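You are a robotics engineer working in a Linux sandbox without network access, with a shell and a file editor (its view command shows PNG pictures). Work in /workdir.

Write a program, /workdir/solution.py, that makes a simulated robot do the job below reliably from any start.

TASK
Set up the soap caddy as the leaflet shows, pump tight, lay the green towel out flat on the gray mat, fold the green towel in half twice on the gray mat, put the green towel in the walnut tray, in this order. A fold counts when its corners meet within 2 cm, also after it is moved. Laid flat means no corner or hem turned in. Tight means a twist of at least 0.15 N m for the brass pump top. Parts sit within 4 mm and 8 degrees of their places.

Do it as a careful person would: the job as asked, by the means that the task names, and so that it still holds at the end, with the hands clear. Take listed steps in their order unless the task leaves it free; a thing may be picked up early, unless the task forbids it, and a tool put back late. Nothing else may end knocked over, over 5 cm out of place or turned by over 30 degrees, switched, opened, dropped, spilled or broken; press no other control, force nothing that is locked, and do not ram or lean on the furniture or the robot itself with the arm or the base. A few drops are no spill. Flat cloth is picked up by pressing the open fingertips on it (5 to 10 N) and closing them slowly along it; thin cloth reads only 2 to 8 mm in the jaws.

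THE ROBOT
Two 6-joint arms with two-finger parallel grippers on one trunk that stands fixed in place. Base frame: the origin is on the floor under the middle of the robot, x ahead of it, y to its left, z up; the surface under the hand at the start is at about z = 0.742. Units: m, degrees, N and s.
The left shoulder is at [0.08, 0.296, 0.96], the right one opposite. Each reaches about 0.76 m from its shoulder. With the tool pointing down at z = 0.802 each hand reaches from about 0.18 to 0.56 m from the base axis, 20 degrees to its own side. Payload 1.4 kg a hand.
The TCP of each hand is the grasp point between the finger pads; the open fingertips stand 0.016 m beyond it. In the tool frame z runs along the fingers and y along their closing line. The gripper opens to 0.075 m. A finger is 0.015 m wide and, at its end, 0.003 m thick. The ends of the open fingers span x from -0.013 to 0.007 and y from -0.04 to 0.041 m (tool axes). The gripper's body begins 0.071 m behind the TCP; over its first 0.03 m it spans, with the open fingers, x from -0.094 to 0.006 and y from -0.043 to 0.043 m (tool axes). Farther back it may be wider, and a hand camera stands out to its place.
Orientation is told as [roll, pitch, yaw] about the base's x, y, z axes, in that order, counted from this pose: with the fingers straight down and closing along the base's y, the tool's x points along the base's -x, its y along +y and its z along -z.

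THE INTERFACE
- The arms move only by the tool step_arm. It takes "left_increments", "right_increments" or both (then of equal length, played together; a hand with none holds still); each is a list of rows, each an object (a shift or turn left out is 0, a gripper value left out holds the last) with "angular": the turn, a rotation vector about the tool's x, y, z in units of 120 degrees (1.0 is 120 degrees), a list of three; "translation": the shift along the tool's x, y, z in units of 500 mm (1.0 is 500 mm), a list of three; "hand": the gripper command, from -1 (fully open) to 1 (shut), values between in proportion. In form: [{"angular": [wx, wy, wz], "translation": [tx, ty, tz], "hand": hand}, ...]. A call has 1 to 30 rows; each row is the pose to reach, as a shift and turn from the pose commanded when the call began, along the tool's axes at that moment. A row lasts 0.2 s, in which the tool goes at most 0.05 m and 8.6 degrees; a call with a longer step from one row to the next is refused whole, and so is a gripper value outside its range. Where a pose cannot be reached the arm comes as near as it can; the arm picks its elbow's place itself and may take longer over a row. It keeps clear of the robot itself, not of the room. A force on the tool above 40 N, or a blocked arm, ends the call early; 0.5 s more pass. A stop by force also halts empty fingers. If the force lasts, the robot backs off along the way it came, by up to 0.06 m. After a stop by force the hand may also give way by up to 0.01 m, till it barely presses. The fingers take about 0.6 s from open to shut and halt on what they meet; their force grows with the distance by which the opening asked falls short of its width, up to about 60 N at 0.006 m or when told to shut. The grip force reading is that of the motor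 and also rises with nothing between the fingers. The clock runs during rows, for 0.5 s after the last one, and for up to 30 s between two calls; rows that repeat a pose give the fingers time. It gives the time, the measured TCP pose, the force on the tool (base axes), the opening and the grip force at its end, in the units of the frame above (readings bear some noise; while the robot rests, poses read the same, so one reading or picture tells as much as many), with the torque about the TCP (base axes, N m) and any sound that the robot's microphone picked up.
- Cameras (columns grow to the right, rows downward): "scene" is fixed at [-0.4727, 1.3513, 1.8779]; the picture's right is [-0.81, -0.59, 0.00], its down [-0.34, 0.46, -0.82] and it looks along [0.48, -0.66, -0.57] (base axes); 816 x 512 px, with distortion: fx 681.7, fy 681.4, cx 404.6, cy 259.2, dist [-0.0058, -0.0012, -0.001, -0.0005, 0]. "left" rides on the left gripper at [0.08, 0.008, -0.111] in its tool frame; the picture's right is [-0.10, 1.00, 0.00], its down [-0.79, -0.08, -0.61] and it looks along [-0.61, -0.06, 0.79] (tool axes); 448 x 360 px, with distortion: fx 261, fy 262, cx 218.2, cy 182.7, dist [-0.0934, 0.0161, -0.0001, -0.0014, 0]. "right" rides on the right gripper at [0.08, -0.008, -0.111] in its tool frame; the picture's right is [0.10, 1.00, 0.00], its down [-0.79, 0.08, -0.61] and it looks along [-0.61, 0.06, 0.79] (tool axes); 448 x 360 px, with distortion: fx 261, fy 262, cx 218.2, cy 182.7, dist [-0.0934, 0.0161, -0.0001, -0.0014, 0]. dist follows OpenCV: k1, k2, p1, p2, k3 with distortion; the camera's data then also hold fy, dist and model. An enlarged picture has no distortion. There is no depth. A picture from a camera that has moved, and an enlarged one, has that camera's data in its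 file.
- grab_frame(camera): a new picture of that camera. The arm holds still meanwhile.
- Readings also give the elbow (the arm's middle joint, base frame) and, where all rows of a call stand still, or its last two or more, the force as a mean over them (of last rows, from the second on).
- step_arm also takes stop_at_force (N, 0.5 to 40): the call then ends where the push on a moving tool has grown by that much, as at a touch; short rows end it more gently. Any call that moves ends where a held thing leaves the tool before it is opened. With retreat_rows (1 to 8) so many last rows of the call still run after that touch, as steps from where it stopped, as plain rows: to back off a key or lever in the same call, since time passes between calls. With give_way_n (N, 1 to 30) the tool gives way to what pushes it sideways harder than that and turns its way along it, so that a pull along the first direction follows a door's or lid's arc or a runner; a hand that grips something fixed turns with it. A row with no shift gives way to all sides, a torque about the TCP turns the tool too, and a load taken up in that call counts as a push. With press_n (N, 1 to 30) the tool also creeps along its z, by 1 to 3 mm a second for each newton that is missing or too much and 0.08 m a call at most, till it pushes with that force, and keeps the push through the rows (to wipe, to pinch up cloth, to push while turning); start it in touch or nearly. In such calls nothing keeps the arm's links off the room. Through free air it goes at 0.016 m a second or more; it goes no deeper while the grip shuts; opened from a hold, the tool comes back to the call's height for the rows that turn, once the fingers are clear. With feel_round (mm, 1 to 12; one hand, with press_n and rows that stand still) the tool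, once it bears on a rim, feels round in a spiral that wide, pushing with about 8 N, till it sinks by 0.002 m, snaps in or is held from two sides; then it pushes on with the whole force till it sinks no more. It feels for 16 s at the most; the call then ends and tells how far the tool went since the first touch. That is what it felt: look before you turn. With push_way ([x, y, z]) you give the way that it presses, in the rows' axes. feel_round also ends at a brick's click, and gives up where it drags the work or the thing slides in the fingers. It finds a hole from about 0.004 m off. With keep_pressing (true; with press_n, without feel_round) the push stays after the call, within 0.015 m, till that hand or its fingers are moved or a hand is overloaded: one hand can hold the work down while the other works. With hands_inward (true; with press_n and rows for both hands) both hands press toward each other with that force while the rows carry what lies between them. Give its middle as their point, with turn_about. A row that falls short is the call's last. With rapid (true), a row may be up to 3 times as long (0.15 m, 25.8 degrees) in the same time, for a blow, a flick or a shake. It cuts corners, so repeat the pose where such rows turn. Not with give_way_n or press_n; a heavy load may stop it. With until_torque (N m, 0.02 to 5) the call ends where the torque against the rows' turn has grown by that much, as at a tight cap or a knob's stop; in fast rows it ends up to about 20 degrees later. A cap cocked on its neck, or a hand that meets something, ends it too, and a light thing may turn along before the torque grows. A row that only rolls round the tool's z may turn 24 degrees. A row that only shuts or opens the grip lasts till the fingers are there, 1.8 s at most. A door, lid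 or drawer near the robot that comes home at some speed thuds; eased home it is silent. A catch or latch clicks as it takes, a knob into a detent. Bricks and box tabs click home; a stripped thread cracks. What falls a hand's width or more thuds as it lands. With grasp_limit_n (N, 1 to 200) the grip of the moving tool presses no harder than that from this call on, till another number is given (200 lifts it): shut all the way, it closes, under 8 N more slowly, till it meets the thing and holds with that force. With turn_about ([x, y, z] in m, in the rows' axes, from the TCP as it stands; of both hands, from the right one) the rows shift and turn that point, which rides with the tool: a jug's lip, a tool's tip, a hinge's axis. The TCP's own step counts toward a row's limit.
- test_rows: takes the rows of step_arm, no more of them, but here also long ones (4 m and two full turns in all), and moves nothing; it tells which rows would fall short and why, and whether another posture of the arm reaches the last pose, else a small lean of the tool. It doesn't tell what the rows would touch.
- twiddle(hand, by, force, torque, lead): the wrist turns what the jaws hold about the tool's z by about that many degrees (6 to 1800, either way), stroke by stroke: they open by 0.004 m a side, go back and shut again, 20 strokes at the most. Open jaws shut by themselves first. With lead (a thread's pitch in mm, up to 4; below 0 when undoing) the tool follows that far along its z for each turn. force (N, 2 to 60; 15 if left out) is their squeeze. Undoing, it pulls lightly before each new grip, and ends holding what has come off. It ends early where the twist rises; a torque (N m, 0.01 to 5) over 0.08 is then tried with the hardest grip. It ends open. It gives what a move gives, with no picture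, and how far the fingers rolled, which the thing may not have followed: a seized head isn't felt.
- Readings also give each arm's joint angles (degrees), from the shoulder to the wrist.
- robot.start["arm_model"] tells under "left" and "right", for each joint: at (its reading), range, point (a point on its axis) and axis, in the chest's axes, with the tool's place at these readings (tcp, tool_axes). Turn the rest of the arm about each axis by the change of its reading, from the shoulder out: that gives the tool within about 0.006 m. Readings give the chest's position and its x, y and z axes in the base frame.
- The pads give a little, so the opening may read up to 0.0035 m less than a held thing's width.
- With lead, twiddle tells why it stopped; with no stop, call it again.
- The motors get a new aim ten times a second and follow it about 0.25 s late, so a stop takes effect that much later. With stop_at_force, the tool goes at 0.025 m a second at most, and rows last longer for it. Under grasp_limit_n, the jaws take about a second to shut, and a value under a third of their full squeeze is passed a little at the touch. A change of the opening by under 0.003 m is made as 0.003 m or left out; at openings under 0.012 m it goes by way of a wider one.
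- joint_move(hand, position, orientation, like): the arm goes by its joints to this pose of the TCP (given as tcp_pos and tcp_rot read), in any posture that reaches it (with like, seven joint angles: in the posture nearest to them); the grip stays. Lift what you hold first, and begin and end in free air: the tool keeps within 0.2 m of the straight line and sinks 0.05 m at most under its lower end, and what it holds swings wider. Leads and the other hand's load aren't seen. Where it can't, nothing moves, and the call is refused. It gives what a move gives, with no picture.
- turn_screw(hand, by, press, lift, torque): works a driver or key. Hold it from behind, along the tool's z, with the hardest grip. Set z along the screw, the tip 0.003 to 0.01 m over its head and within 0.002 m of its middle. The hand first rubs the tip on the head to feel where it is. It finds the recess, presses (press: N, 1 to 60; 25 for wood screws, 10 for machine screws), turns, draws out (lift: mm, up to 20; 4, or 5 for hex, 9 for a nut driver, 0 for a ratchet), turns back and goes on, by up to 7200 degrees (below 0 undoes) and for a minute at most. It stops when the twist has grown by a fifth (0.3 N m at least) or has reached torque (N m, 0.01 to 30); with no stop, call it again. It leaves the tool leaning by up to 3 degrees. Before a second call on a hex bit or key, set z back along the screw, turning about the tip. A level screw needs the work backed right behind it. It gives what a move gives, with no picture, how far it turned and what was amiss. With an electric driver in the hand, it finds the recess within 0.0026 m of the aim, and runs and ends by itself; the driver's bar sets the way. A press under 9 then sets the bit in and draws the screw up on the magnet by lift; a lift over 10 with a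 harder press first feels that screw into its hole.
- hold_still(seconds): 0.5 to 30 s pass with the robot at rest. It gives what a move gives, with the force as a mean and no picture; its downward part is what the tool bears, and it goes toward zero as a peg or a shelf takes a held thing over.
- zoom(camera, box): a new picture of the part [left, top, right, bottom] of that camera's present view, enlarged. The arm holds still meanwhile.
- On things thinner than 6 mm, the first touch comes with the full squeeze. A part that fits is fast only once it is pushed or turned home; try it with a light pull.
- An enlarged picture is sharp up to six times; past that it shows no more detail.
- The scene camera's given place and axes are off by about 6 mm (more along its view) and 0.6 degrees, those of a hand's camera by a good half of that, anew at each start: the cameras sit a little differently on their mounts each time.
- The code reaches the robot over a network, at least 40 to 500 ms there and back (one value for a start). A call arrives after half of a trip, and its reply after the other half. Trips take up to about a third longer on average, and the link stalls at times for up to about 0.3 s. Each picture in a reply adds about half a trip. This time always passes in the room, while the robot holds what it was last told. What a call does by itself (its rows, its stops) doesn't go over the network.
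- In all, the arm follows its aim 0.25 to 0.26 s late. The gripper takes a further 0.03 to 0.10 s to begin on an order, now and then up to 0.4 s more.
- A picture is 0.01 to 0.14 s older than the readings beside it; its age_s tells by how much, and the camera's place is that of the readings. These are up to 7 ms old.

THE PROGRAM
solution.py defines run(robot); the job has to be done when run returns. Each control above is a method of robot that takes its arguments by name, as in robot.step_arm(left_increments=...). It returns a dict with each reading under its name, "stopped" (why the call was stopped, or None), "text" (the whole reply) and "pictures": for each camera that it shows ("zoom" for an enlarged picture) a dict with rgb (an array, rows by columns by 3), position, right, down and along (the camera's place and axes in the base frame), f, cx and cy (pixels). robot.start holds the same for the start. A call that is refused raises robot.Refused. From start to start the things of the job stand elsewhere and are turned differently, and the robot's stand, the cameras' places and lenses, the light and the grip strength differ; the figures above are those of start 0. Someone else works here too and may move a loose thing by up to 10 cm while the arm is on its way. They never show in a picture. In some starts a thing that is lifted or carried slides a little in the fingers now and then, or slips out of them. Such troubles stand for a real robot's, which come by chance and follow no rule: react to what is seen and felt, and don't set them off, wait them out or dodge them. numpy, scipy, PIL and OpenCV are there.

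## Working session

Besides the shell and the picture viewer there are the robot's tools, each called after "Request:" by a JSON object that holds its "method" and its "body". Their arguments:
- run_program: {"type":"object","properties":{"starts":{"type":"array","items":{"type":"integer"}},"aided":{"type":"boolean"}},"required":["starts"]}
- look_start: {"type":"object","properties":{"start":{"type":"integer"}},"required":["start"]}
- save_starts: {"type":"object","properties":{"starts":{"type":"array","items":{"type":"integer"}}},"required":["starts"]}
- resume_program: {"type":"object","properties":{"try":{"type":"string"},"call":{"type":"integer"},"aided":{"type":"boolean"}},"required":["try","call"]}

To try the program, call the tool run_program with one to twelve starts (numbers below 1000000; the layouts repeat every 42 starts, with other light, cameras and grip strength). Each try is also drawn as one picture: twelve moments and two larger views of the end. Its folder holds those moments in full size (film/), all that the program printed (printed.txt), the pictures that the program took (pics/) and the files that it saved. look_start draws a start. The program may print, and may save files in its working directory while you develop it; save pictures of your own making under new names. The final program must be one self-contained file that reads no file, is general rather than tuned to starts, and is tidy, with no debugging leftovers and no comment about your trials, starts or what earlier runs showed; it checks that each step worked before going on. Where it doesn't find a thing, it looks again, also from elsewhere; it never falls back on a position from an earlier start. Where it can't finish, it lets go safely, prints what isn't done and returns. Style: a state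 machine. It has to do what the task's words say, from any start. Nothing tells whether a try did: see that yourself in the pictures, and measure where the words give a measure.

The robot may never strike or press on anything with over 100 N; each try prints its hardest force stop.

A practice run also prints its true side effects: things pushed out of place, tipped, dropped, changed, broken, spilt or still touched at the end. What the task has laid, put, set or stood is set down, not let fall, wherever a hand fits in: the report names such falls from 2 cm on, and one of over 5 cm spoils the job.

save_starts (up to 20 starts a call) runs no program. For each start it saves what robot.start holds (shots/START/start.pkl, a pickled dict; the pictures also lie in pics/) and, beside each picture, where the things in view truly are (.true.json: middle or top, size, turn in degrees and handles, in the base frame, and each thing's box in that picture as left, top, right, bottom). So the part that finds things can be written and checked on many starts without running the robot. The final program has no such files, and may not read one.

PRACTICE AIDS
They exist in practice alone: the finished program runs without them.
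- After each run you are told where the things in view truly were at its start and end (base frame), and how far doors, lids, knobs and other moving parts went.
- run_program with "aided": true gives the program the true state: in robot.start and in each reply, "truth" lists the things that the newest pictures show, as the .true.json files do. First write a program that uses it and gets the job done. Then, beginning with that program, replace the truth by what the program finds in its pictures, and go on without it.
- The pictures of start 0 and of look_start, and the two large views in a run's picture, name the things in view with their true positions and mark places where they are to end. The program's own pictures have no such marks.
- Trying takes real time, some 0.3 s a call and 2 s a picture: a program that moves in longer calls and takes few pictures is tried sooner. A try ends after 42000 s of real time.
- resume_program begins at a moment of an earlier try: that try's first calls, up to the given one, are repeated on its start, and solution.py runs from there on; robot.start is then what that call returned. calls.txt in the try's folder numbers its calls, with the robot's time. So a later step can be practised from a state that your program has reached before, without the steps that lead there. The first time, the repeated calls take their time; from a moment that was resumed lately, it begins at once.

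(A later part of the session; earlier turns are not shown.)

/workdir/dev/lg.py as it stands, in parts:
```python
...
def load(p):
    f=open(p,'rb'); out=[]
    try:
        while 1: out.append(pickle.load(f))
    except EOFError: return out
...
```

```bash
cd /workdir/dev && cat src/60_parts.py
```

```text
# ---------------------------------------------------------------- handling the parts

PAD = np.array([-0.001, 0.0, 0.009])
TIGHT = 0.28
SPOUT = np.array([[0.018, 0, 0.04], [0.024, 0, 0.04], [0.03, 0, 0.04], [0.032, 0, 0.035]])
HOLDS = {'bottle': [(range(0, 360, 90), 0.050, (0.050, 0.062))],
         'candle': [(range(0, 360, 30), 0.042, (0.030, 0.040))],
         'dish': [((90, 270), 0.056, (0.015, 0.017, 0.019))],
         'soap': [((90, 270), 0.040, (0.018, 0.020, 0.022)), ((0, 180), 0.060, (0.018, 0.020, 0.022))],
         'pump': [(range(0, 360, 12), 0.030, (0.010, 0.014))]}
SEATS = {'bottle': ('caddy', BOTTLE_POCKET, 0.014, 90), 'candle': ('caddy', CANDLE_POCKET, 0.008, 30),
         'dish': ('caddy', DISH_POCKET, 0.006, 180), 'soap': ('dish', 0.018 * UP, 0.010, 180),
         'pump': ('bottle', (BOTTLE_HEIGHT + TUBE_LENGTH) * UP, BOTTLE_HEIGHT + TUBE_LENGTH - THREAD_START, 15)}


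def spout_room(grips, widths):
    """How far the pump's spout stays from the fingers, for tool poses in the pump's frame."""
    x, y, z = np.moveaxis(apply(inverse(grips), SPOUT), -1, 0)
    inside = np.asarray(widths)[..., None] / 2 + 0.001 - np.abs(y)
    return np.max([x - 0.006, z - FINGERTIP, (z - x - 0.024) * 0.7, inside], 0).min(-1) - 0.003


def shortfall(value, least, plenty):
    """A cost that is nothing at plenty, rises to 4 toward the least, and is endless below it."""
    return np.where(value < least, np.inf, 4 * np.clip((plenty - value) / (plenty - least), 0, 1) ** 2)


class Grips:
    """The ways to hold a part: tool poses in its own frame, widths between the jaws, and costs.

    The pump's collar can also be taken by its two ends, which serves to fetch it from a tight place.
    """

    def __init__(self, thing):
        kinds = []
        for yaws, width, heights in HOLDS[thing.name]:
            offsets = (0, -0.012, 0.012) if thing.name == 'dish' else (0,)
            yaw, tilt, height, offset = grid(np.array(yaws) * DEG, np.arange(-150, 151, 6) * DEG, heights, offsets)
            poses = hand_pose(np.stack([0 * offset, offset, height], -1), yaw, tilt) @ shift(-PAD)
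            costs = (height - heights[0]) / np.ptp(heights) + 30 * np.abs(offset) + (width > 0.058)
            kinds.append((poses, np.full(len(poses), width), costs))
        if thing.name == 'pump':
            ends = np.array([hand_pose(0.01 * UP, np.arange(0, 360, 10) * DEG, 0, way * np.pi / 2) for way in (-1, 1)])
            kinds.append((np.vstack(ends) @ shift([0, 0, -FINGERTIP - 0.005]), np.full(72, 0.02), np.full(72, 2.0)))
        self.poses, self.widths, self.costs = (np.concatenate(column) for column in zip(*kinds))
        if thing.name == 'pump':
            self.costs += shortfall(spout_room(self.poses, self.widths), 0.001, 0.008)


class Seat:
    """Where a part belongs in another thing: the poses that count, how deep it goes in, and how deep past a rim."""

    def __init__(self, things, name):
        base, mouth, self.depth, period = SEATS[name]
        self.part, self.base = things[name], things[base]
        self.rim = self.depth - TUBE_LENGTH * (name == 'pump')
        self.own_poses = shift(mouth - self.depth * UP) @ turn('z', np.arange(0, 360, period) * DEG)

    def poses(self):
        return self.base.pose @ self.own_poses

    def is_entered(self):
        """Whether the part is the pump and has its tube in the bottle."""
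        offset = self.part.pose[:3, 3] - self.poses()[0, :3, 3]
        return self.rim < self.depth and norm(offset) < 0.015

    def assume_filled(self, number):
        self.part.base, self.part.pose_on_base = self.base, self.own_poses[number]
        self.part.pose = self.poses()[number]

    def is_filled(self):
        """Whether the part, as last seen, sits in its seat. If so it goes with its base from now on."""
        part = self.part
        offset, vector = min((between(pose, part.pose) for pose in self.poses()), key=lambda both: norm(both[1]))
        if part.name == 'pump':
            offset[2] -= np.clip(offset[2], THREAD_END - THREAD_START, 0)
        if part.name in ('pump', 'candle'):
            vector[2] = 0
        filled = norm(offset) < 0.003 and norm(vector) < 4 * DEG
        if part.base: print(' filled', filled, offset * 1e3, vector / DEG)  # DEV
        part.base, part.pose_on_base = self.base if filled else None, inverse(self.base.pose) @ part.pose
        return filled


class Fitter:
    """Takes up the parts with the left hand and puts them in their seats."""

    def __init__(self, body, scout):
        self.body, self.scout, self.arm, self.things = body, scout, body.left, body.things

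    def effort(self, thing, pose, grips):
        """For each grip, the cost of holding the thing so at this pose, and of coming down to it."""
        arm, costs = self.arm, np.full(len(grips.costs), np.inf)
        tools = pose @ grips.poses
        some = np.nonzero(np.isfinite(grips.costs) & (tools[:, 2, 2] < -0.15) & (np.abs(tools[:, 2, 1]) < 0.4))[0]
        joints = np.stack([arm.solve(raised(tools[some], height)) for height in (0, 0.025, 0.06)], 1)
        reach = shortfall(leeway(joints).min(1), 2 * DEG, 10 * DEG) / 2
        obstacles = self.body.obstacles(arm, thing)
        for width in np.unique(grips.widths):
            these = np.isfinite(reach) & (grips.widths[some] == width)
            room = arm.room(joints[these], obstacles, finger_points(width + 0.008)).min(1)
            slant = np.arccos(-tools[some[these], 2, 2].clip(-1, 1))
            costs[some[these]] = (reach[these] + shortfall(room, 0.0005, 0.008) + 0.6 * slant ** 2
                                  + 0.6 * joints[these, 0, 4] ** 2 + 0.1 * joints[these, 0, 5] ** 2)
        return costs

    def stopovers(self, thing):
        """Poses on the mat in which a part can be put down, to be taken up with another grip."""
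        attitude = turn('x', np.pi / 2 * (thing.pose[2, 2] < -0.5))
        if thing.name == 'pump':
            attitude = max((lying for lying, _ in attitudes(thing, True)), key=lambda a: a[2] @ thing.pose[2])
        spots = apply(self.things['mat'].pose, [(0, y, 0.03) for y in (0.07, -0.06)])
        spots[:, 0] += np.clip(0.36 - spots[:, 0], -0.08, 0.08)
        spot = spots[gap(spots[:, None], 0.0, self.body.solids(thing), 0.08).argmax()]
        return shift(spot * [1, 1, 0]) @ turn('z', np.arange(0, 360, 15) * DEG) @ thing.resting(attitude, MAT_TOP)

    def plan_stopover(self, thing, grips, setting):
        """The cost, the grip's number and the pose of the best stopover, given each grip's cost at the end."""
        taking, plans = grips.costs + self.effort(thing, thing.pose, grips), []
        for pose in self.stopovers(thing):
            there = self.effort(thing, pose, grips)
            plans.append(((taking + there).min() + (grips.costs + there + setting).min(), (taking + there).argmin(), pose))
        return min(plans, key=lambda plan: plan[0])

    def plan(self, seat):
        """The grip, its width, the number of the seat's pose to use, and the pose of a stopover if one is needed."""
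        thing, grips = seat.part, Grips(seat.part)
        taking = grips.costs + self.effort(thing, thing.pose, grips)
        setting = np.array([self.effort(thing, pose, grips) + seat.is_entered() * 9 * norm(between(pose, thing.pose)[1])
                            for pose in seat.poses()])
        number, grip = np.unravel_index((taking + setting).argmin(), setting.shape)
        cost, stopover = taking[grip] + setting[number, grip], None
        if not cost < taking.min() + setting.min() + 5:
            detour = self.plan_stopover(thing, grips, setting.min(0))
            if detour[0] + 1 < cost:
                cost, grip, stopover = detour
        if not np.isfinite(cost):
            raise Setback(f'no way to take the {thing.name}')
        print('plan', thing.name, round(cost, 1), round(taking[grip], 1), stopover is None)  # DEV
        return grips.poses[grip], grips.widths[grip], number, stopover

    def take(self, thing, grip, width, lift=0.03):
        body, arm = self.body, self.arm
        descent = arm.solve(raised(thing.pose @ grip, np.array([0.004, 0.025])))
        rooms = {extra: arm.room(descent, body.obstacles(arm, thing), finger_points(width + extra)).min()
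                 for extra in np.arange(0.008, min(0.031 if width > 0.025 else 0.011, OPEN - width), 0.002)}
        arm.opening = width + max(rooms, key=lambda extra: min(extra / 2, rooms[extra]) + extra / 100)
        body.travel(arm, raised(thing.pose @ grip, 0.06))
        for height in (0.035, 0.0):
            if not self.scout.confirm([body.picture(arm, thing.centre(), 0.16)], thing):
                raise Setback(f'the {thing.name} has moved')
            goal = raised(thing.pose @ grip, height)
            if not body.glide(arm, goal, pace=0.01):
                raise Setback(f'the hand met something over the {thing.name}')
            body.settle(arm, goal, 0.001, 2)
        body.set_jaws([arm], 0.0, 45 if thing.name == 'pump' else 25)
        print(' grip', arm.width, end='')  # DEV
        if not -0.005 < arm.width - width < 0.003:
            raise Setback(f'the jaws missed the {thing.name}')
        arm.held, arm.grasp = thing, inverse(grip)
        arm.grasp[[0, 2], 3] += apply(inverse(arm.pose()), goal[:3, 3])[[0, 2]]
        body.rise(arm, lift)
        self.check_hold()

    def take_bearings(self, anchor):
        """Corrects where the hand is taken to be, by an anchor and the things that stand around it."""
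        arm, view = self.arm, self.body.picture(self.arm)
        poses = {thing: thing.pose for thing in self.scout.scenery
                 if thing.pose is not None and thing not in (anchor, arm.held) and thing.name != 'leaflet'}
        loose = dict.fromkeys(poses, firmness([0.001, 0.001, 0.0001, 0.001, 0.001, 0.01]))
        if anchor.base:
            loose[anchor.base] = firmness([0.0002, 0.0002, 0.0001, 0.001, 0.001, 0.002])
        Fit([view], loose, [anchor], self.scout.scenery).run((6, 3, 2))
        for thing, pose in poses.items():
            thing.pose = pose
        arm.slack = view.slack
        arm.carry_along()
        print(' B', round(evidence([view], anchor, anchor.pose, self.body.solids(anchor))[0], 2), round(norm(arm.slack) * 1e3), end='')  # DEV

    def check_hold(self):
        """Looks how the part sits in the jaws, in which it may have slid."""
        arm, thing = self.arm, self.arm.held
        if arm.width < 0.012:
            self.body.lose(arm)
        view, solids = self.body.picture(arm, thing.centre(), 0.13), self.body.solids(thing)
        spread = inverse(firmness([0.0004, 0.0002, 0.0004, 0.003, 0.01, 0.003], view.tool[:3, :3]))
        if thing.name == 'pump':
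            spread[3:, 3:] += np.outer(thing.pose[:3, 2], thing.pose[:3, 2]) * 0.05 ** 2
            self.scout.find_spout([view], 16)
        pose, score = self.scout.refit([view], thing, thing.pose, inverse(spread), (7, 4, 2))
        if score < 0.5:
            pad = view.tool @ shift(PAD)
            poses = pad @ turn('y', np.arange(-40, 41, 4) * DEG) @ inverse(pad) @ thing.pose
            slid = best_pose([view], thing, poses, solids, 0.024, 0.0015, view.tool[:3, (0, 2)].T)[0]
            slid, better = self.scout.refit([view], thing, slid, inverse(spread) / 10, (7, 4, 2))
            if better > score + 0.15:
                print(' SLID', round(score, 2), end='')  # DEV
                pose, score = slid, better
        print(' H', round(score, 2), np.concatenate(between(arm.grasp, inverse(view.tool) @ pose))[[0, 2, 4]] * 1e3, end='')  # DEV
        arm.grasp = inverse(view.tool) @ pose
        arm.carry_along()

    def bring(self, pose, settle=True):
        """Moves the held part straight to a pose."""
        tool = pose @ inverse(self.arm.grasp)
        if not self.body.glide(self.arm, tool, pace=0.01 if settle else 0.004):
            raise Setback(f'the {self.arm.held.name} met something')
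        if settle:
            self.body.settle(self.arm, tool)

    def insert(self, seat, goal):
        """Lowers the held part into its seat; where it stands on the rim, lifts it and tries a little aside."""
        arm, part = self.arm, seat.part
        if not seat.is_entered():
            self.body.travel(arm, raised(goal, seat.depth + 0.02) @ inverse(arm.grasp), pace=0.03)
            self.take_bearings(seat.base)
            self.check_hold()
            self.bring(raised(goal, seat.depth + 0.005))
        heights = []
        for count in range(12):
            aside = shift(heading(2.4 * count) * 0.0005 * count ** 0.5) @ goal
            self.bring(raised(aside, seat.rim + 0.004))
            self.take_bearings(seat.base)
            self.check_hold()
            self.bring(raised(aside, seat.rim + 0.003))
            self.bring(raised(aside, -0.003), settle=False)
            heights.append(part.pose[2, 3] - goal[2, 3])
            print(' down', between(goal, part.pose)[0] * 1e3)  # DEV
            if heights[-1] < 0.4 * seat.rim - 0.001 or heights[-1] < np.median(heights) - 0.5 * seat.rim:
                break

    def put_down(self, pose):
        arm, thing = self.arm, self.arm.held
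        self.body.travel(arm, raised(pose, 0.025) @ inverse(arm.grasp), pace=0.03)
        self.check_hold()
        self.bring(raised(pose, -0.002), settle=False)
        self.let_go()
        thing.pose = pose

    def let_go(self):
        """Opens the jaws and lifts them; round an upright pump they open wide enough to pass its spout."""
        body, arm = self.body, self.arm
        wide = arm.held.name == 'pump' and arm.held.pose[2, 2] > 0.9
        arm.held = None
        body.set_jaws([arm], OPEN if wide else min(OPEN, arm.width + 0.01))
        body.rise(arm)

    def set_aside(self):
        """Puts down on the mat what the hand still holds."""
        arm, poses = self.arm, self.stopovers(self.arm.held)
        grip = SimpleNamespace(poses=inverse(arm.grasp)[None], widths=np.array([arm.width]), costs=np.zeros(1))
        self.put_down(poses[np.argmin([self.effort(arm.held, pose, grip) for pose in poses])])

    def clear_the_way(self):
        """Fetches the pump to the mat first where the seated bottle would bar the way to it."""
        bottle, pump = self.things['bottle'], self.things['pump']
        if pump.pose is None or norm(pump.centre() - ARM_BASE['left']) > 0.6:
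            self.scout.inspect(self.arm, pump)
            grips, costs = Grips(pump), []
            for bottle.pose in (Seat(self.things, 'bottle').poses()[0], bottle.pose):
                costs.append((grips.costs + self.effort(pump, pump.pose, grips)).min())
            if costs[0] > costs[1] + 2:
                _, grip, stopover = self.plan_stopover(pump, grips, 0.0)
                self.take(pump, grips.poses[grip], grips.widths[grip])
                self.put_down(stopover)

    def place(self, name):
        """Puts a part in its seat, by way of a stopover if need be, until it is seen to sit there."""
        seat = Seat(self.things, name)
        for _ in range(5):
            self.scout.inspect(self.arm, seat.part)
            if seat.is_filled():
                return
            grip, width, number, stopover = self.plan(seat)
            self.take(seat.part, grip, width, 0.001 if seat.is_entered() else 0.03)
            if stopover is None:
                self.insert(seat, seat.poses()[number])
                self.let_go()
                seat.assume_filled(number)
            else:
                self.put_down(stopover)
        raise Setback(f'the {name} does not sit in its place')

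    def plan_stroke(self):
        """Tool poses for the longest clockwise turn of the pump's collar, following the thread down."""
        arm, pump = self.arm, self.things['pump']
        axis = pump.pose[:3, 3]
        yaws, best = arm.outward(axis) + np.arange(126, -127, -3) * DEG, []
        for tilt in np.arange(8, 29, 4) * DEG:
            poses = hand_pose(axis + 0.012 * UP, yaws, tilt) @ shift(-PAD)
            joints = np.array([arm.solve(poses), arm.solve(raised(poses, 0.048))])
            room = arm.room(joints, self.body.obstacles(arm, pump, pump.base), finger_points(0.05))
            free = (leeway(joints[0]) > DEG) & (leeway(joints[1], JOINT_RESERVE) > DEG) & (room > 0.008).all(0)
            for first in np.nonzero(spout_room(inverse(pump.pose) @ poses, 0.03) > 0.004)[0]:
                length = np.append(free[first:first + 66], False).argmin()
                if length > len(best) + 2:
                    best = poses[first:first + length]
        if len(best) < 10:
            raise Setback('no way to turn the pump')
        return raised(best, -np.arange(len(best)) * THREAD_PITCH * 3 / 360)

    def twist(self, stroke, **options):
        """Turns the gripped pump along a stroke, bearing on it lightly; tells whether the torque stopped it."""
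        arm, pump = self.arm, self.things['pump']
        before = bearing(arm.pose()[:3, 1])
        self.body.follow({arm: raised(stroke, -0.0015)}, until_torque=TIGHT, **options)
        angle = (before - bearing(arm.pose()[:3, 1]) + 0.5) % (2 * np.pi) - 0.5
        pump.pose = nudged(pump.pose, -angle / (2 * np.pi) * THREAD_PITCH * UP, -angle * UP)
        pump.pose_on_base = inverse(pump.base.pose) @ pump.pose
        print(' twist', round(angle / DEG), end=' ')  # DEV
        return 'torque' in (self.body.reply['stopped'] or '')

    def stroke(self, squeeze):
        """Grips the pump from above and turns it; tells whether it stood fast, also on a second slow try."""
        body, arm, pump = self.body, self.arm, self.things['pump']
        arm.opening = 0.046
        body.travel(arm, raised(self.plan_stroke()[0], 0.048))
        if not self.scout.confirm([body.picture(arm, pump.centre(), 0.14)], pump):
            raise Setback('the pump is not on the bottle')
        stroke = self.plan_stroke()
        body.travel(arm, raised(stroke[0], 0.048), margin=0.005)
        body.glide(arm, stroke[0], pace=0.012)
        body.settle(arm, stroke[0], 0.001)
        body.set_jaws([arm], 0.0, squeeze)
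        fast = self.twist(stroke, twist=6 * DEG)
        if fast:
            axis = pump.pose[:3, 3]
            further = shift(axis) @ turn('z', -np.arange(2, 21, 2) * DEG) @ shift(-axis) @ arm.pose()
            fast = leeway(arm.solve(further)).min() > 0 and self.twist(further, twist=2 * DEG)
        body.set_jaws([arm], OPEN)
        body.rise(arm)
        return fast

    def tighten(self):
        """Screws the pump down until it resists with the tight torque; tells whether it then sits low and straight."""
        pump, seat = self.things['pump'], Seat(self.things, 'pump')
        for count in range(14):
            fast = self.stroke(30 if count < 9 else 42)
            if fast or count % 7 == 6:
                self.scout.inspect(self.arm, pump)
                if not seat.is_filled():
                    return False
                print('height', pump.pose_on_base[2, 3])  # DEV
                if fast and pump.pose_on_base[2, 3] < THREAD_END + 0.003:
                    return True
        raise Setback('the pump is not tight')
```

```bash
cd /workdir/dev && cat src/70_cloth.py; echo ------; cat x.py x2.py t_c.py rec.py build.py; cat v.sh tc.py
```

```text
# ---------------------------------------------------------------- handling cloth

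TOWEL_LENGTH, TOWEL_WIDTH = 0.35, 0.25
TOWEL_DIAGONAL = np.hypot(TOWEL_LENGTH, TOWEL_WIDTH)
TIP = np.array([0.0, 0.0, FINGERTIP])
AHEAD, LEFT = np.eye(3)[:2]
BITE = 0.018


class Patch:
    """The towel as these views show it from above: its outline, and where that runs out of sight."""
    CELL = 0.002

    def __init__(self, views, middle, solids, height=MAT_TOP + 0.004):
        self.views, self.solids = views, solids
        self.chart = Chart(middle[:2] - 0.4, middle[:2] + 0.4, height, self.CELL)
        total, count = self.chart.votes(views, GREEN, solids)
        green = cv2.morphologyEx(np.uint8((count > 0) & (total > 0.6 * count)), cv2.MORPH_OPEN, disc(1))
        green = cv2.morphologyEx(green, cv2.MORPH_CLOSE, disc(3))
        rings = cv2.findContours(green, cv2.RETR_EXTERNAL, cv2.CHAIN_APPROX_NONE)[0]
        ring = max(rings, key=cv2.contourArea, default=np.zeros((3, 1, 2), np.int32))
        self.area = cv2.contourArea(ring) * self.CELL ** 2
        self.outline = self.chart.place(ring[:, 0])
        self.inside = self.chart.points[cv2.drawContours(np.zeros_like(green), [ring], 0, 1, -1) > 0]
        self.middle = self.inside.mean(0)
        self.unsure = self.outline[cv2.dilate(np.uint8(count == 0), disc(3))[ring[:, 0, 1], ring[:, 0, 0]] > 0]

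    def corner(self, way, near=None, within=0.04):
        """The outline's farthest point that way (near a place, if given), and the direction from it into the cloth."""
        reach = self.outline @ way
        if near is not None:
            reach -= 10 * np.maximum(norm((self.outline - near)[:, :2]) - within, 0)
        tip = self.outline[reach > reach.max() - 0.0015]
        tip = tip[norm(tip - self.outline[reach.argmax()]) < 0.015].mean(0)
        inside = self.inside - tip
        return tip, unit(inside[norm(inside) < 0.04].sum(0))

    def corners(self):
        """All sharp corners of the outline."""
        before, after = (unit(np.roll(self.outline, k, 0) - self.outline) for k in (14, -14))
        sharpness = norm(before + after) * np.sign(np.cross(before, after)[:, 2])
        found = []
        while sharpness.max() > 0.85:
            best = sharpness.argmax()
            found.append(self.corner(-unit(before[best] + after[best]), self.outline[best], 0.01))
            sharpness[norm(self.outline - self.outline[best]) < 0.035] = 0
        return found

    def hem(self, start, end):
        """From 0 to 1: how plainly an edge of cloth runs all the way from one place to another."""
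        across = np.cross(UP, unit(end - start)) * np.arange(-0.012, 0.0121, 0.001)[:, None]
        strip = np.linspace(start, end, 200)[20:-20, None] + across
        total, count = np.zeros((2, 160))
        for view in self.views:
            light = np.log(sample(view.rgb, view.project(strip)) + 4)
            contrast = norm(np.diff(cv2.GaussianBlur(light, (0, 0), 0.7, sigmaY=3), axis=1)).max(1)
            seen = view.shows(strip, self.solids).all(1)
            total, count = total + seen * np.minimum(contrast / 0.025, 1), count + seen
        return (total / np.maximum(count, 1)).sum() / max((count > 0).sum(), 1)


def hand_yaw(arm):
    return bearing(arm.pose()[:3, 1]) - np.pi / 2


def fingertips(arm):
    return apply(arm.pose(), TIP)


class Hands:
    """Pinches cloth, and leads it along paths of the fingertips with one hand or both."""

    def __init__(self, body):
        self.body = body

    def strain(self, arm, poses, opening, shun_other=True):
        """The cost of each of these hand poses in reach and room."""
        joints = arm.solve(poses)
        cost = shortfall(leeway(joints), -DEG, 12 * DEG)
        obstacles = self.body.obstacles(arm)[:None if shun_other else -1]
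        some = np.isfinite(cost)
        room = arm.room(joints[some], obstacles, finger_points(opening)[::2] - [0, 0, 0.012])
        cost[some] += shortfall(room, 0.0, 0.012)
        return cost

    def poise(self, arm, spot, yaws, opening=0.05, height=0.06):
        """Brings the open hand over a spot, turned about to one of the yaws; gives the pose to pinch in."""
        yaw, swerve, tilt = grid(yaws, np.arange(-60, 61, 5) * DEG, np.arange(-30, 51, 5) * DEG)
        poses = hand_pose(spot, yaw + swerve, tilt) @ shift(-TIP)
        cost = self.strain(arm, poses, opening) + self.strain(arm, raised(poses, height), opening)
        cost += 3 * tilt ** 2 + 3 * swerve ** 2 + 0.3 * wrap(yaw - arm.outward(spot)) ** 2
        if not np.isfinite(cost.min()):
            raise Setback(f'the {arm.side} hand cannot get at the towel')
        k = cost.argmin(); print('pinch', arm.side, spot * 1e3, round(cost.min(), 1), wrap(np.array([yaw[k], swerve[k], tilt[k]])) / DEG)  # DEV
        arm.opening = opening
        self.body.travel(arm, raised(poses[cost.argmin()], height))
        return poses[cost.argmin()]

    def poise_at_corner(self, arm, corner, yaw=None):
        tip, inward = corner
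        spot = np.append((tip + BITE * inward)[:2], MAT_TOP)
        return self.poise(arm, spot, bearing(inward) + np.array([0, np.pi]) if yaw is None else [yaw])

    def pinch(self, poses):
        """Comes down to these poses (by arm), presses the fingertips on the cloth and closes them along it."""
        body = self.body
        for height in (0.015, 0.0):
            body.follow({arm: [raised(pose, height)] for arm, pose in poses.items()}, pace=0.01)
        rows = {f'{arm.side}_increments': [as_row(np.eye(4), arm.opening * min(1, k / 8)) for k in range(11, -2, -1)]
                for arm in poses}
        if not body.send(**rows, press_n=5, grasp_limit_n=200):
            body.set_jaws(poses, 0.0, wait=3)
        for arm in poses:
            arm.opening = 0.0
            print(' pinched', arm.width, between(poses[arm], arm.pose())[0] * 1e3)  # DEV

    def course(self, arm, points, yaws, alone):
        """Hand poses along a path of the fingertips: steady, upright and near the yaws, as far as reach and room let."""
        swerve, tilt = grid(np.arange(-60, 61, 15) * DEG, np.arange(-30, 81, 10) * DEG)
        poses = hand_pose(points[:, None], yaws[:, None] + swerve, tilt) @ shift(-TIP)
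        costs = self.strain(arm, poses, 0.005, alone) + tilt ** 2 + swerve ** 2
        before, total, trail = arm.pose()[None], np.zeros(1), []
        for row, cost in zip(poses, costs):
            steps = total + 8 * cdist(row[:, :3, :3].reshape(-1, 9), before[:, :3, :3].reshape(-1, 9)) ** 2
            before, total = row, steps.min(1) + cost
            trail.append(steps.argmin(1))
        if not np.isfinite(total.min()):
            raise Setback(f'the {arm.side} hand cannot lead the towel there')
        chosen = [total.argmin()]
        for previous in trail[:0:-1]:
            chosen.append(previous[chosen[-1]])
        return poses[np.arange(len(points)), chosen[::-1]]

    def lead(self, ways, yaws=None, pace=0.025):
        """Moves the fingertips through points (equally many, by arm), the hands turning toward the yaws."""
        corners = {arm: np.vstack([fingertips(arm), way]) for arm, way in ways.items()}
        lengths = np.max([norm(np.diff(points, axis=0)) for points in corners.values()], 0)
        moments = np.concatenate([k + np.linspace(0, 1, int(length / 0.03) + 2)[1:] for k, length in enumerate(lengths)])
        courses = {}
        for arm, points in corners.items():
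            turns = hand_yaw(arm) + np.linspace(0, wrap(yaws[arm] - hand_yaw(arm)) if yaws else 0, len(moments))
            courses[arm] = self.course(arm, resample(points, range(len(points)), moments), turns, len(ways) == 1)
        if len(ways) == 2:
            for poses in zip(*courses.values()):
                one, other = (arm.obstacle(arm.solve(pose)) for arm, pose in zip(courses, poses))
                if gap(one.centres, one.radii, [other]) < 0.005:
                    raise Setback('the hands would meet')
        if not self.body.follow(courses, pace=pace) or min(arm.width for arm in ways) < 0.0008:
            raise Setback('the towel is not in the jaws')
        for arm in ways if len(ways) == 2 else ():
            self.note_pull(arm, courses[arm][-1])

    def note_pull(self, arm, goal):
        """Taut cloth holds a hand back from its goal; the next move must not add that to the command again."""
        away = unit(fingertips(arm) - fingertips(self.body.other(arm)))
        behind = max(between(arm.pose(), goal)[0] @ away, 0.0)
        print(' pull', arm.side, round(behind * 1e3, 1))  # DEV
        arm.wind = arm.wind + arm.solve(shift(behind * away) @ arm.pose()) - arm.solve(arm.pose())

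    def let_go(self, arms, opening=0.045):
        self.body.set_jaws(arms, opening, wait=3)
        for arm in arms:
            self.body.rise(arm)

    def stand_by(self, arm):
        self.body.travel(arm, self.body.posture(arm, 25, 0.26, 0.99, 10))

    def lookout(self, arm, upward=0.0):
        """A view of the mat from high over the hand's half of it."""
        mat = self.body.things['mat'].pose[:3, 3]
        height, tilt = grid(np.arange(0.28, 0.43, 0.01), np.arange(0, 31, 5) * DEG)
        eyes = mat + np.stack([-0.16 - height * np.tan(tilt + 3 * DEG), 0.15 * arm.way + 0 * tilt, height], -1)
        poses = hand_pose(eyes, 0, tilt + upward) @ shift(-arm.rig.mount()[:3, 3])
        arm.opening = 0.015
        self.body.travel(arm, poses[(self.strain(arm, poses, 0.02) + tilt - 8 * height).argmin()])
        return self.body.picture(arm)


------
def own(rec): return np.array(true_of(rec,'towel')['own_corners'])
def tell(rec,tag=''):
    g=true_of(rec,'towel')
    if g: print('!!',rec.n,tag,str((own(rec)*1e3).astype(int).tolist()).replace(', ',','),g.get('lies_open'),g.get('top_z'))
def scene(rec,at,w=.5,tag=''):
    p=pickle.load(open('/workdir/shots/%d/start.pkl'%(int(os.getcwd().split('start')[-1])%42),'rb'))['pictures']['scene']
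    l=apply(inverse(stated_camera(p)),np.array(at,float)); u=np.array([p['cx'],p['cy']])+p['f']*l[:2]/l[2]; h=p['f']*w/l[2]/2
    rec.zoom(camera='scene',box=[int(v) for v in (u[0]-1.24*h,u[1]-h,u[0]+1.24*h,u[1]+h)]); tell(rec,tag)
_pinit=Patch.__init__
def _logged_patch(s,views,*a,**k):
    _pinit(s,views,*a,**k)
    if not os.getcwd().startswith('/workdir/runs'): return
    W=[v.shows(s.chart.points)*1. for v in views]
    im=sum(sample(v.rgb,v.project(s.chart.points))*w[...,None] for v,w in zip(views,W))/np.maximum(sum(W),1)[...,None]
    im=np.clip(im[:,:,::-1]*1.3,0,255).astype(np.uint8).copy()
    for P,c in ((s.outline,(255,255,0)),(s.unsure,(0,0,255))):
        u=np.round(s.chart.cells(P)).astype(int)[::3]; im[u[:,1],u[:,0]]=c
    im=im.transpose(1,0,2)[::-1,::-1][100:300,70:330].copy(); cv2.putText(im,str(views[-1].n),(2,12),0,.45,(0,255,255),1)
    cv2.imwrite('patch_%04d.png'%views[-1].n,im)
Patch.__init__=_logged_patch
class X:
    def __init__(s,rec,cp,n=None):
        s.rec=rec; s.b=b=resumed(rec,cp,n); s.R,s.L=b.right,b.left; s.h=Hands(b); s.m=b.things['mat'].pose[:3,3]+.002*UP; s.both=(s.L,s.R)
    def look(s,*arms):
        V=[s.h.lookout(a) for a in arms or s.both]; p=Patch(V,s.m,s.b.solids()+ROBOT_BODY)
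        if len(p.unsure) and not arms: p=Patch(V+[s.h.lookout(a,20*DEG) for a in s.both],s.m,s.b.solids()+ROBOT_BODY)
        return p
    def lay(s,W,d,yaw=None,**k):
        W=np.array([[x,0,z] for x,z in W]); s.h.lead({a:s.m+W+d*a.way*LEFT for a in s.both},yaw is not None and {a:a.way*yaw*DEG for a in s.both},**k)
        return norm(fingertips(s.L)-fingertips(s.R))
    def edges(s,p):
        out=[]
        for c in itertools.combinations(p.corners(),2):
            c=sorted(c,key=lambda e:-e[0][1]); ln=norm(c[0][0]-c[1][0])
            if abs(ln-.34)<.04: out.append((c,p.hem(c[0][0],c[1][0]))); print('!! edge',c[0][0]*1e3,c[1][0]*1e3,round(ln,3),round(out[-1][1],2))
        return ranked(out)
    def relay(s,p,c):
        h=s.h; normal=np.cross(c[0][0]-c[1][0],UP); way=np.sign((c[0][0]-p.middle)@normal)
        h.pinch({a:h.poise_at_corner(a,e,bearing(normal)+a.way*way*35*DEG) for a,e in zip(s.both,c)})
        h.lead({a:[fingertips(a)+.08*UP] for a in s.both})
        s.lay([(0,.25)],.15,way*20); ln=s.lay([(-.17*way,.25)],.168); scene(s.rec,s.m+[-.1*way,0,.1],.5,'hang %.3f'%ln)
        s.lay([(x*way,z) for x,z in ((-.165,.22),(-.08,.19),(0,.135),(.06,.07),(.1,.02),(.115,.003))],ln/2-.001,way*35); tell(s.rec,'laid'); checkpoint(s.b,'laid')
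        h.let_go(s.both); p=s.look(); scene(s.rec,s.m,.45,'flat'); checkpoint(s.b,'flat'); return p
def main(rec):
    x=X(rec,'041_start0/cp_196.pkl'); h,m,b=x.h,x.m,x.b; a=x.R
    v=int(os.path.basename(os.getcwd())[:3])-42
    T=b.things['tray'].pose; c=np.array([.306,-.073,MAT_TOP]); M=shift(T[:3,3]+.006*UP)@turn('z',wrap(bearing(T[:3,0]),np.pi))@shift(-c)
    if v==0: g=np.array([.30,-.137,MAT_TOP]); yaw=0; lean=-14*DEG; back=.02; L=.13
    if v==1: g=np.array([.241+.02,-.161+.02,MAT_TOP]); yaw=45*DEG; lean=0; back=0; L=.18
    if v==2: g=np.array([.371-.02,-.163+.02,MAT_TOP]); yaw=-45*DEG; lean=0; back=0; L=.18
    P=h.poise(a,g,[yaw],.075); P=raised(P@shift(TIP)@turn('x',lean)@shift(-TIP),.0375*abs(np.sin(lean))); print('!! tips',apply(P,[[0,.0375,.016],[0,-.0375,.016]]).ravel()*1e3)
    h.pinch({a:P}); b.picture(a); tell(rec,'pinched %.4f'%a.width); d=unit(g-c); Q=hand_pose(g,yaw)@shift(-TIP)
    at=lambda f,z:shift(-f*d+z*UP)@Q
    b.glide(a,at(.03,.07),at(.08,L+.05),pace=.015); b.aim(x.L,fingertips(a)-.08*UP,.3,slant=75*DEG); b.picture(x.L,fingertips(a)-.08*UP,.28); tell(rec,'up %.4f'%a.width); h.stand_by(x.L)
    b.glide(a,*[M@at(back+f*L,z*L) for f,z in ((.85,1+.05/L),(.85,1.05),(.45,.75),(.12,.35))],pace=.015)
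    b.glide(a,M@at(back,.01),pace=.01); tell(rec,'down'); h.let_go([a],.06); h.stand_by(a); scene(rec,T[:3,3],.25,'tray')

# ======================================================= development only
import pickle, time, traceback, sys, os
np.set_printoptions(precision=1, suppress=True, linewidth=200)
class Rec:
    """Logs every call; pictures are in pics/ by call number."""
    def __init__(s, robot, first=0):
        s.robot, s.start, s.n, s.truth, s.clock = robot, robot.start, first, {}, 0
        s.f = open('log.pkl', 'wb') if type(robot).__name__ != 'Replay' else None
        s.keep('start', {}, robot.start)
    def keep(s, name, kw, r):
        for t in r.get('truth') or []: s.truth[t['name']] = t
        s.clock = r.get('clock', s.clock)
        if s.f:
            q = dict(r); q['pictures'] = {k: {a: b for a, b in p.items() if a != 'rgb'} for k, p in (r.get('pictures') or {}).items()}
            pickle.dump((s.n, name, kw, q), s.f); s.f.flush()
    def __getattr__(s, name):
        if name.startswith('__'): raise AttributeError(name)
        if name == 'Refused': return s.robot.Refused
        def call(**kw):
            s.n += 1
            r = getattr(s.robot, name)(**kw)
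            s.keep(name, kw, r)
            if name != 'zoom':
                x = [l for l in r['text'].split('\n') if not l.startswith(('left_', 'right_', 'chest', 'clock')) and ' joints allow' not in l]
                if x: print(f'   [{s.n}]', ' | '.join(x)[:230])
            return r
        return call
def true_of(rec, name):
    return next((t for n, t in rec.truth.items() if n.endswith({'pump': 'top'}.get(name, name))), None)
def show_things(body, names=None):
    for t in body.things.values():
        g = true_of(body.robot, t.name)
        if names and t.name not in names: continue
        if t.pose is None: print(t.name, None, end='; ')
        elif g: print(t.name, (t.centre() - g.get('centre', g.get('top'))) * 1e3, round(wrap(bearing(t.pose[:3, 0]) / DEG - g['yaw'], 90), 1), end='; ')
    print()
_picture = Body.picture
def _logged_picture(s, arm, *a, **k):
    v = _picture(s, arm, *a, **k); v.n = s.robot.n
    if not s.robot.f: s.robot.robot.views[v.n] = v
    return v
Body.picture = _logged_picture
def plain(o):
    if type(o).__name__ in ('Solid',): return ('Solid', o.pose, o.half * 2, o.is_round)
    return o
def checkpoint(body, label, **extra):
    d = dict(things={n: t.pose for n, t in body.things.items()}, wood=body.wood, unseen={k: plain(v) for k, v in body.unseen.items()}, extra=extra, n=body.robot.n,
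             arms={a.side: dict(play=a.play, wind=a.wind, slack=a.slack, opening=a.opening, joints=a.joints, width=a.width, grasp=a.grasp, held=a.held and a.held.name, values=a.rig.values, mount=a.rig.stated_mount) for a in (body.left, body.right)})
    if body.robot.f: pickle.dump(d, open(f'cp_{body.robot.n}.pkl', 'wb'))
    print(f'== {label} call {body.robot.n} t={body.robot.clock:.0f} cpu={time.process_time():.0f}')
def restore(body, d):
    for n, p in d['things'].items(): body.things[n].pose = p
    body.wood = d['wood']; body.unseen = {k: Solid(*v[1:]) for k, v in d['unseen'].items()}
    for a in (body.left, body.right):
        e = d['arms'][a.side]
        for k in ('play', 'wind', 'slack', 'opening', 'joints', 'width', 'grasp'): setattr(a, k, e[k])
        a.held = e['held'] and body.things[e['held']]; a.rig.values = e['values']; a.rig.stated_mount = e['mount']
    return d['extra']
class Tee:
    def __init__(s): s.f, s.out, s.buf = open('out.txt', 'w'), sys.stdout, ''
    def write(s, t):
        s.f.write(t); s.f.flush(); s.buf += t
        *lines, s.buf = s.buf.split('\n')
        for l in lines:
            for key in ('EXC', 'Setback', 'Not done', 'lost', 'SLID', '!!', 'filled False'):
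                if key in l: s.out.write(l[l.index(key):][:(400 if key in ('EXC', '!!') else 90)] + '\n'); break
    def flush(s): pass
def run(robot):
    rec = Rec(robot); sys.stdout = tee = Tee()
    try: main(rec)
    except Exception as e:
        tb = traceback.extract_tb(e.__traceback__)
        print('EXC', repr(e)[:300], [(f.name, f.lineno) for f in tb[2:]])
    print(); sys.stdout = tee.out
def resumed(rec, path, n=None):
    d = pickle.load(open('/workdir/runs/' + path, 'rb')); rec.n = n or d['n']
    now = rec.start
    rec.start = pickle.load(open('/workdir/shots/0/start.pkl', 'rb'))
    b = Body(rec); b.extra = restore(b, d)
    if n:
        for a in (b.left, b.right): a.note(now)
    return b
_fitrun = Fit.run
def _logged_fit(s, *a):
    _fitrun(s, *a)
    if len(s.views) <= 2 and s.things and os.getcwd().startswith('/workdir/runs'):
        with open('fits.pkl', 'ab') as f:
            for v in s.views:
                P = [v.outline(t, t.pose)[0] for t in s.things]
                pickle.dump((getattr(v, 'n', 0), [v.project(p[v.shows(p, others(s.scenery, t))]) for p, t in zip(P, s.things)], v.tool, v.camera, v.opening, {t.name: t.pose for t in s.scenery}), f)
Fit.run = _logged_fit
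import glob,sys
# build.py [dev_tail.py] : concatenates the modules (and the recorder with a dev entry point)
s=''.join(open(f).read() for f in sorted(glob.glob('/workdir/dev/src/*.py')))
open('/workdir/dev/sol.py','w').write(s)
if len(sys.argv)>1 and sys.argv[1]!='lib':
    if sys.argv[1]=='final': s=''.join(l for l in s.splitlines(True) if not l.rstrip().endswith('# DEV'))
    else: s+=open('/workdir/dev/rec.py').read()+open(sys.argv[1]).read()
    open('/workdir/solution.py','w').write(s.rstrip()+'\n')
# v.sh run [scale] : scene zooms and patches -> a.png
cd /workdir/dev; python - "$@" <<'P'
from replay import *
run=sys.argv[1]; r=Replay(run); ims=[]; lo,hi=map(int,(sys.argv[3] if len(sys.argv)>3 else '0-9999').split('-'))
for n,f in r.files.items():
    if r.log[n][2]['camera']=='scene' or (r.log[n][3]['pictures']['zoom']['position'][2]+(r.log[n][2]['box']==[0,0,448,360])*1<2.05 and len(sys.argv)>4):
        im=cv2.imread(f); im=cv2.resize(im,(round(im.shape[1]*300/im.shape[0]),300),interpolation=cv2.INTER_AREA); c=max(0,(im.shape[1]-390)//2); im=im[:,c:c+390].copy(); cv2.putText(im,str(n),(3,22),0,.8,(0,0,255),2); ims.append((n,im))
P={int(f[-8:-4]):f for f in glob.glob(r.dir+'/patch_*.png')}
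ims+=[(n,cv2.resize(cv2.imread(f),(390,300),interpolation=cv2.INTER_CUBIC)) for n,f in P.items() if n+4 not in P]
ims=[i for n,i in sorted(ims,key=lambda e:e[0]) if lo<=n<=hi]; sc=float(sys.argv[2]) if len(sys.argv)>2 else 1
sheet(ims,min(len(ims),int(4/sc)),scale=sc)
P
# tc.py run a-b : tool places and true towel corners per call
from lg import *
lo,hi=map(int,sys.argv[2].split('-')); mm=lambda v:str((np.array(v)*1e3).round().astype(int).tolist()).replace(' ','')
for n,(name,kw,r) in log(sys.argv[1]).items():
    t=tr(r,'towel')
    if lo<=n<=hi and name!='zoom':
        print(n,r.get('clock'),*[s[0]+mm(r[s+'_tcp_pos'])+'w%.1f'%(r[s+'_grip_width']*1e3) for s in ('left','right') if s+'_increments' in kw],t and mm(t['own_corners']),t and t['top_z'],(r['stopped'] or '')[:40])
```

```bash
cd /workdir/dev && python tc.py 042_start0 196-215; cat lg.py zs.py ed.py; ls ../runs/042_start0 ../runs/042_start0/pics | head -40
```

```text
197 360.9 r[299,-142,820]w74.5 [[245,-153,763],[239,-163,745],[235,-159,750],[243,-169,754]] 0.773 
198 362.2 r[298,-142,780]w74.5 [[245,-153,763],[239,-163,745],[235,-159,750],[243,-169,754]] 0.773 
199 363.2 r[298,-144,767]w74.5 [[246,-153,763],[239,-163,745],[235,-159,750],[243,-169,754]] 0.773 
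200 367.8 r[297,-133,764]w13.4 [[254,-144,800],[260,-170,745],[251,-164,755],[264,-164,755]] 0.8 
202 371.3 r[308,-56,923]w12.6 [[258,-54,950],[275,-99,909],[256,-79,919],[269,-83,918]] 0.951 
203 375.0 l[328,82,932]w14.6 [[258,-54,950],[275,-99,909],[256,-79,919],[270,-83,918]] 0.951 
205 378.8 l[303,411,988]w14.6 [[258,-54,950],[275,-99,909],[256,-79,919],[269,-83,918]] 0.951 
206 385.4 r[285,-409,813]w12.6 [[239,-401,844],[249,-452,801],[233,-431,811],[246,-435,809]] 0.844 
207 387.0 r[276,-420,779]w12.6 [[237,-406,816],[238,-460,756],[223,-440,773],[237,-446,775]] 0.816 
208 388.7 r[277,-422,776]w59.5 [[236,-407,803],[214,-444,749],[213,-419,760],[215,-432,758]] 0.803 
209 390.3 r[280,-422,829]w59.5 [[213,-437,766],[210,-465,749],[207,-442,752],[209,-458,755]] 0.781 
210 391.9 r[297,-407,988]w59.5 [[213,-437,767],[209,-465,749],[207,-442,752],[209,-458,755]] 0.782 
import pickle,numpy as np,sys
np.set_printoptions(precision=1,suppress=True,linewidth=200)
def load(p):
    f=open(p,'rb'); out=[]
    try:
        while 1: out.append(pickle.load(f))
    except EOFError: return out
def log(run): return {n:(name,kw,q) for n,name,kw,q in load(f'/workdir/runs/{run}/log.pkl')}
def fits(run): return load(f'/workdir/runs/{run}/fits.pkl')
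def tr(q,name): return next((t for t in q.get('truth') or [] if t['name'].endswith(name)),None)
# zs.py cols scale run:first-last ... -> a.png, zoom pictures by call number
from replay import *
ims=[]
for a in sys.argv[3:]:
    run,rg=a.split(':'); r=Replay(run); lo,hi=map(int,rg.split('-'))
    for n,f in r.files.items():
        if lo<=n<=hi:
            im=cv2.imread(f); im=cv2.resize(im,(round(im.shape[1]*360/im.shape[0]),360),interpolation=cv2.INTER_AREA); cv2.putText(im,str(n),(3,22),0,.8,(0,255,255),2); ims.append(im)
sheet(ims,int(sys.argv[1]),scale=float(sys.argv[2]))
def ed(f,*pairs):
    p='/workdir/dev/src/'+f if not f.startswith('/') else f; s=open(p).read()
    for a,b in zip(pairs[::2],pairs[1::2]):
        assert s.count(a)==1,(s.count(a),a)
        s=s.replace(a,b)
    open(p,'w').write(s)
def cut(f,a,b,new):
    """replace from the start of a up to (not including) b"""
    p='/workdir/dev/src/'+f; s=open(p).read(); assert s.count(a)==1,(s.count(a),a)
    i=s.index(a); j=s.index(b,i+len(a)) if b else len(s)
    open(p,'w').write(s[:i]+new+s[j:])
../runs/042_start0:
calls.txt
film
film.png
log.pkl
out.txt
pics
printed.txt
solution.py

../runs/042_start0/pics:
237_zoom.json
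237_zoom.png
243_zoom.json
243_zoom.png
246_zoom.json
246_zoom.png
254_zoom.json
254_zoom.png
```

```bash
cd /workdir/dev && python zs.py 3 1.0 042_start0:196-215
```

```text
(no output)
```

View /workdir/dev/a.png

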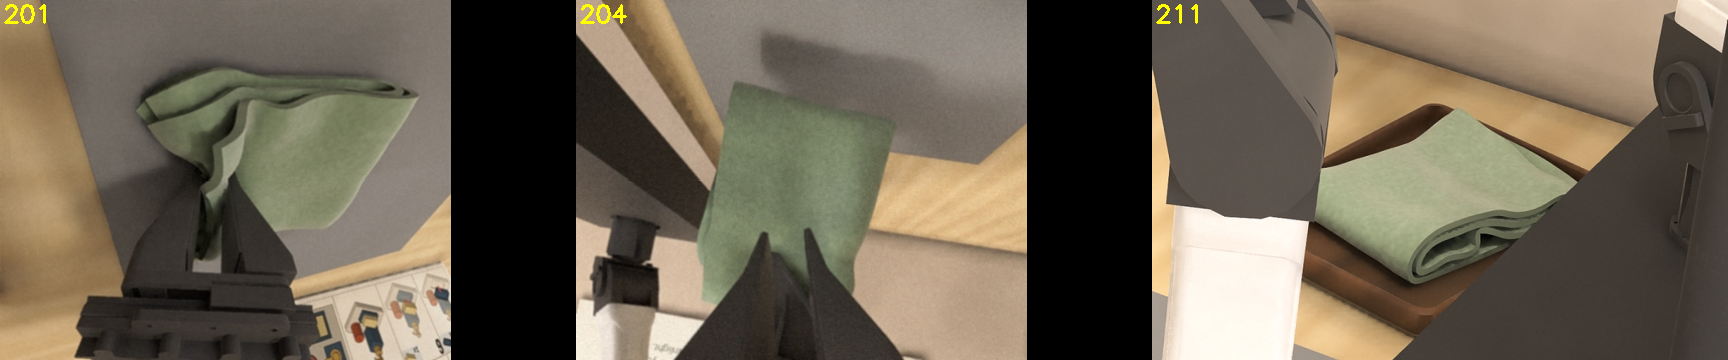

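```bash
cd /workdir/dev && python tc.py 040_start0 176-200; ls ../runs/040_start0/*.pkl; sed -n '/^def main/,$p' ../runs/040_start0/solution.py; sed -n '/^def main/,$p' ../runs/041_start0/solution.py; python -c "
import pickle,numpy as np
d=pickle.load(open('../runs/041_start0/cp_196.pkl','rb')); print(d['things']['tray'].round(3), d['things']['mat'][:3,3])"
```

```text
177 328.8 l[299,414,987]w15.0 [[248,185,747],[238,-174,745],[235,-170,752],[242,181,757]] 0.757 
178 330.4 r[301,-162,820]w54.6 [[248,185,747],[238,-174,745],[235,-170,752],[242,181,757]] 0.757 
179 332.0 r[303,-164,772]w54.6 [[248,185,747],[238,-174,745],[235,-170,752],[242,181,757]] 0.757 
180 333.1 r[303,-161,763]w54.6 [[248,185,747],[238,-174,745],[235,-170,753],[242,181,757]] 0.758 
181 337.7 r[303,-152,762]w8.3 [[249,176,746],[249,-182,745],[247,-178,771],[243,173,757]] 0.771 
183 341.4 r[309,-6,877]w7.5 [[249,176,746],[265,-44,862],[245,-15,887],[243,173,757]] 0.887 
185 344.4 r[307,124,795]w7.5 [[249,176,746],[250,101,781],[243,141,797],[243,173,757]] 0.8 
186 345.2 r[307,127,791]w7.5 [[249,176,747],[254,103,781],[245,147,794],[243,173,757]] 0.796 
189 347.4 r[308,126,790]w40.5 [[249,176,747],[246,155,784],[244,165,782],[243,173,756]] 0.799 
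190 349.0 r[307,127,844]w40.5 [[249,176,746],[245,164,767],[246,177,760],[242,173,751]] 0.774 
191 351.8 l[164,142,1007]w15.0 [[249,176,746],[245,164,767],[246,177,760],[242,173,751]] 0.774 
193 355.7 r[263,-141,973]w15.5 [[249,176,746],[245,164,767],[246,177,760],[242,173,751]] 0.774 
195 359.6 l[299,410,988]w15.0 [[249,176,746],[245,164,767],[246,177,760],[242,173,751]] 0.774 
197 362.4 l[313,130,837]w15.0 [[249,176,746],[245,164,767],[246,177,760],[242,173,751]] 0.774 
../runs/040_start0/cp_176.pkl
../runs/040_start0/cp_194.pkl
../runs/040_start0/log.pkl
def main(rec):
    x=X(rec,'033_start0/cp_156.pkl'); h,m,b=x.h,x.m,x.b
    p=x.look(); far={a:p.corner(unit(AHEAD+a.way*LEFT)) for a in x.both}; near={a:p.corner(unit(-AHEAD+a.way*LEFT)) for a in x.both}
    h.pinch({a:h.poise(a,np.append((far[a][0]-.012*AHEAD-.02*a.way*LEFT)[:2],MAT_TOP),[-a.way*90*DEG],.04) for a in x.both}); tell(rec,'pinched')
    ln=norm(fingertips(x.L)-fingertips(x.R))
    x.lay([(.08,.05),(0,.09)],ln/2,pace=.015);x.lay([(-.04,.065),(-.06,.045)],ln/2,pace=.015); tell(rec,'back')
    c=own(rec); G={x.L:fingertips(x.L)*[0,1,1]+(c[0]+.035)*AHEAD,x.R:fingertips(x.R)*[0,1,1]+(c[1]+.035)*AHEAD}
    for z in (.03,.02):
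        h.lead({a:[np.append(G[a][:2],MAT_TOP+z)] for a in x.both},pace=.01)
    tell(rec,'over'); h.let_go(x.both,.03); p=x.look(); checkpoint(b,'fold1'); tell(rec,'fold1')
    c=own(rec); h.stand_by(x.L); a=x.R
    s=(p.corner(unit(AHEAD-LEFT))[0]+p.corner(unit(-AHEAD-LEFT))[0])/2; e=(p.corner(unit(AHEAD+LEFT))[0]+p.corner(unit(-AHEAD+LEFT))[0])/2; s[2]=e[2]=MAT_TOP; u=unit(e-s)
    h.pinch({a:h.poise(a,s+.012*u,[bearing(u)-np.pi/2],.055)}); b.picture(a); tell(rec,'pinched')
    h.lead({a:[s+f*u+z*UP for f,z in ((.06,.07),(.17,.135))]},pace=.015); scene(rec,m,.35,'up')
    h.lead({a:[e-f*u+z*UP for f,z in ((.1,.09),(.05,.045))]},pace=.015); h.lead({a:[e-.05*u+.032*UP]},pace=.01); b.picture(a); scene(rec,m,.35,'over')
    h.let_go([a],.04); p=x.look(); checkpoint(b,'fold2')
    h.stand_by(x.L); scene(rec,m,.35,'fold2')
    b.aim(x.L,p.middle,.22,slant=55*DEG); b.picture(x.L,p.middle,.2)
def main(rec):
    x=X(rec,'040_start0/cp_176.pkl'); h,m,b=x.h,x.m,x.b; p=x.look(); a=x.L; h.stand_by(x.R)
    e=(p.corner(unit(AHEAD-LEFT))[0]+p.corner(unit(-AHEAD-LEFT))[0])/2; s=(p.corner(unit(AHEAD+LEFT))[0]+p.corner(unit(-AHEAD+LEFT))[0])/2; s[2]=e[2]=MAT_TOP; u=unit(e-s)
    h.pinch({a:h.poise(a,s+.012*u,[bearing(u)+np.pi/2],.055)}); tell(rec,'pinched')
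    h.lead({a:[s+f*u+z*UP for f,z in ((.06,.07),(.17,.135))]},pace=.015)
    h.lead({a:[e-f*u+z*UP for f,z in ((.1,.09),(.05,.045))]},pace=.015); h.lead({a:[e-.048*u+.032*UP]},pace=.01); tell(rec,'over')
    h.let_go([a],.04); p=x.look(); h.stand_by(x.L); scene(rec,m,.35,'fold2'); checkpoint(b,'fold2')
    a=x.R; T=b.things['tray'].pose; t=T[:3,3]+.006*UP; w=-T[:3,1]*np.sign(T[1,1])
    h.pinch({a:h.poise(a,e-.022*u,[bearing(u)+np.pi/2],.075)}); b.picture(a); scene(rec,e,.25,'pinched')
    h.lead({a:[e-f*u+z*UP for f,z in ((.04,.08),(.08,.2))]},pace=.015); scene(rec,e+.1*UP,.3,'up')
    h.lead({a:[t+f*w+z*UP for f,z in ((-.06,.2),(-.06,.14),(-.01,.1),(.03,.05))]},{a:bearing(w)+np.pi/2},pace=.015); scene(rec,t,.3,'in')
    h.lead({a:[t+.045*w+.015*UP]},pace=.01); tell(rec,'down'); h.let_go([a],.065); h.stand_by(a); scene(rec,t,.3,'tray')
[[-0.981 -0.195  0.     0.296]
 [ 0.195 -0.981 -0.    -0.382]
 [ 0.    -0.     1.     0.74 ]
 [ 0.     0.     0.     1.   ]] [0.35557424 0.00386594 0.73999797]
```

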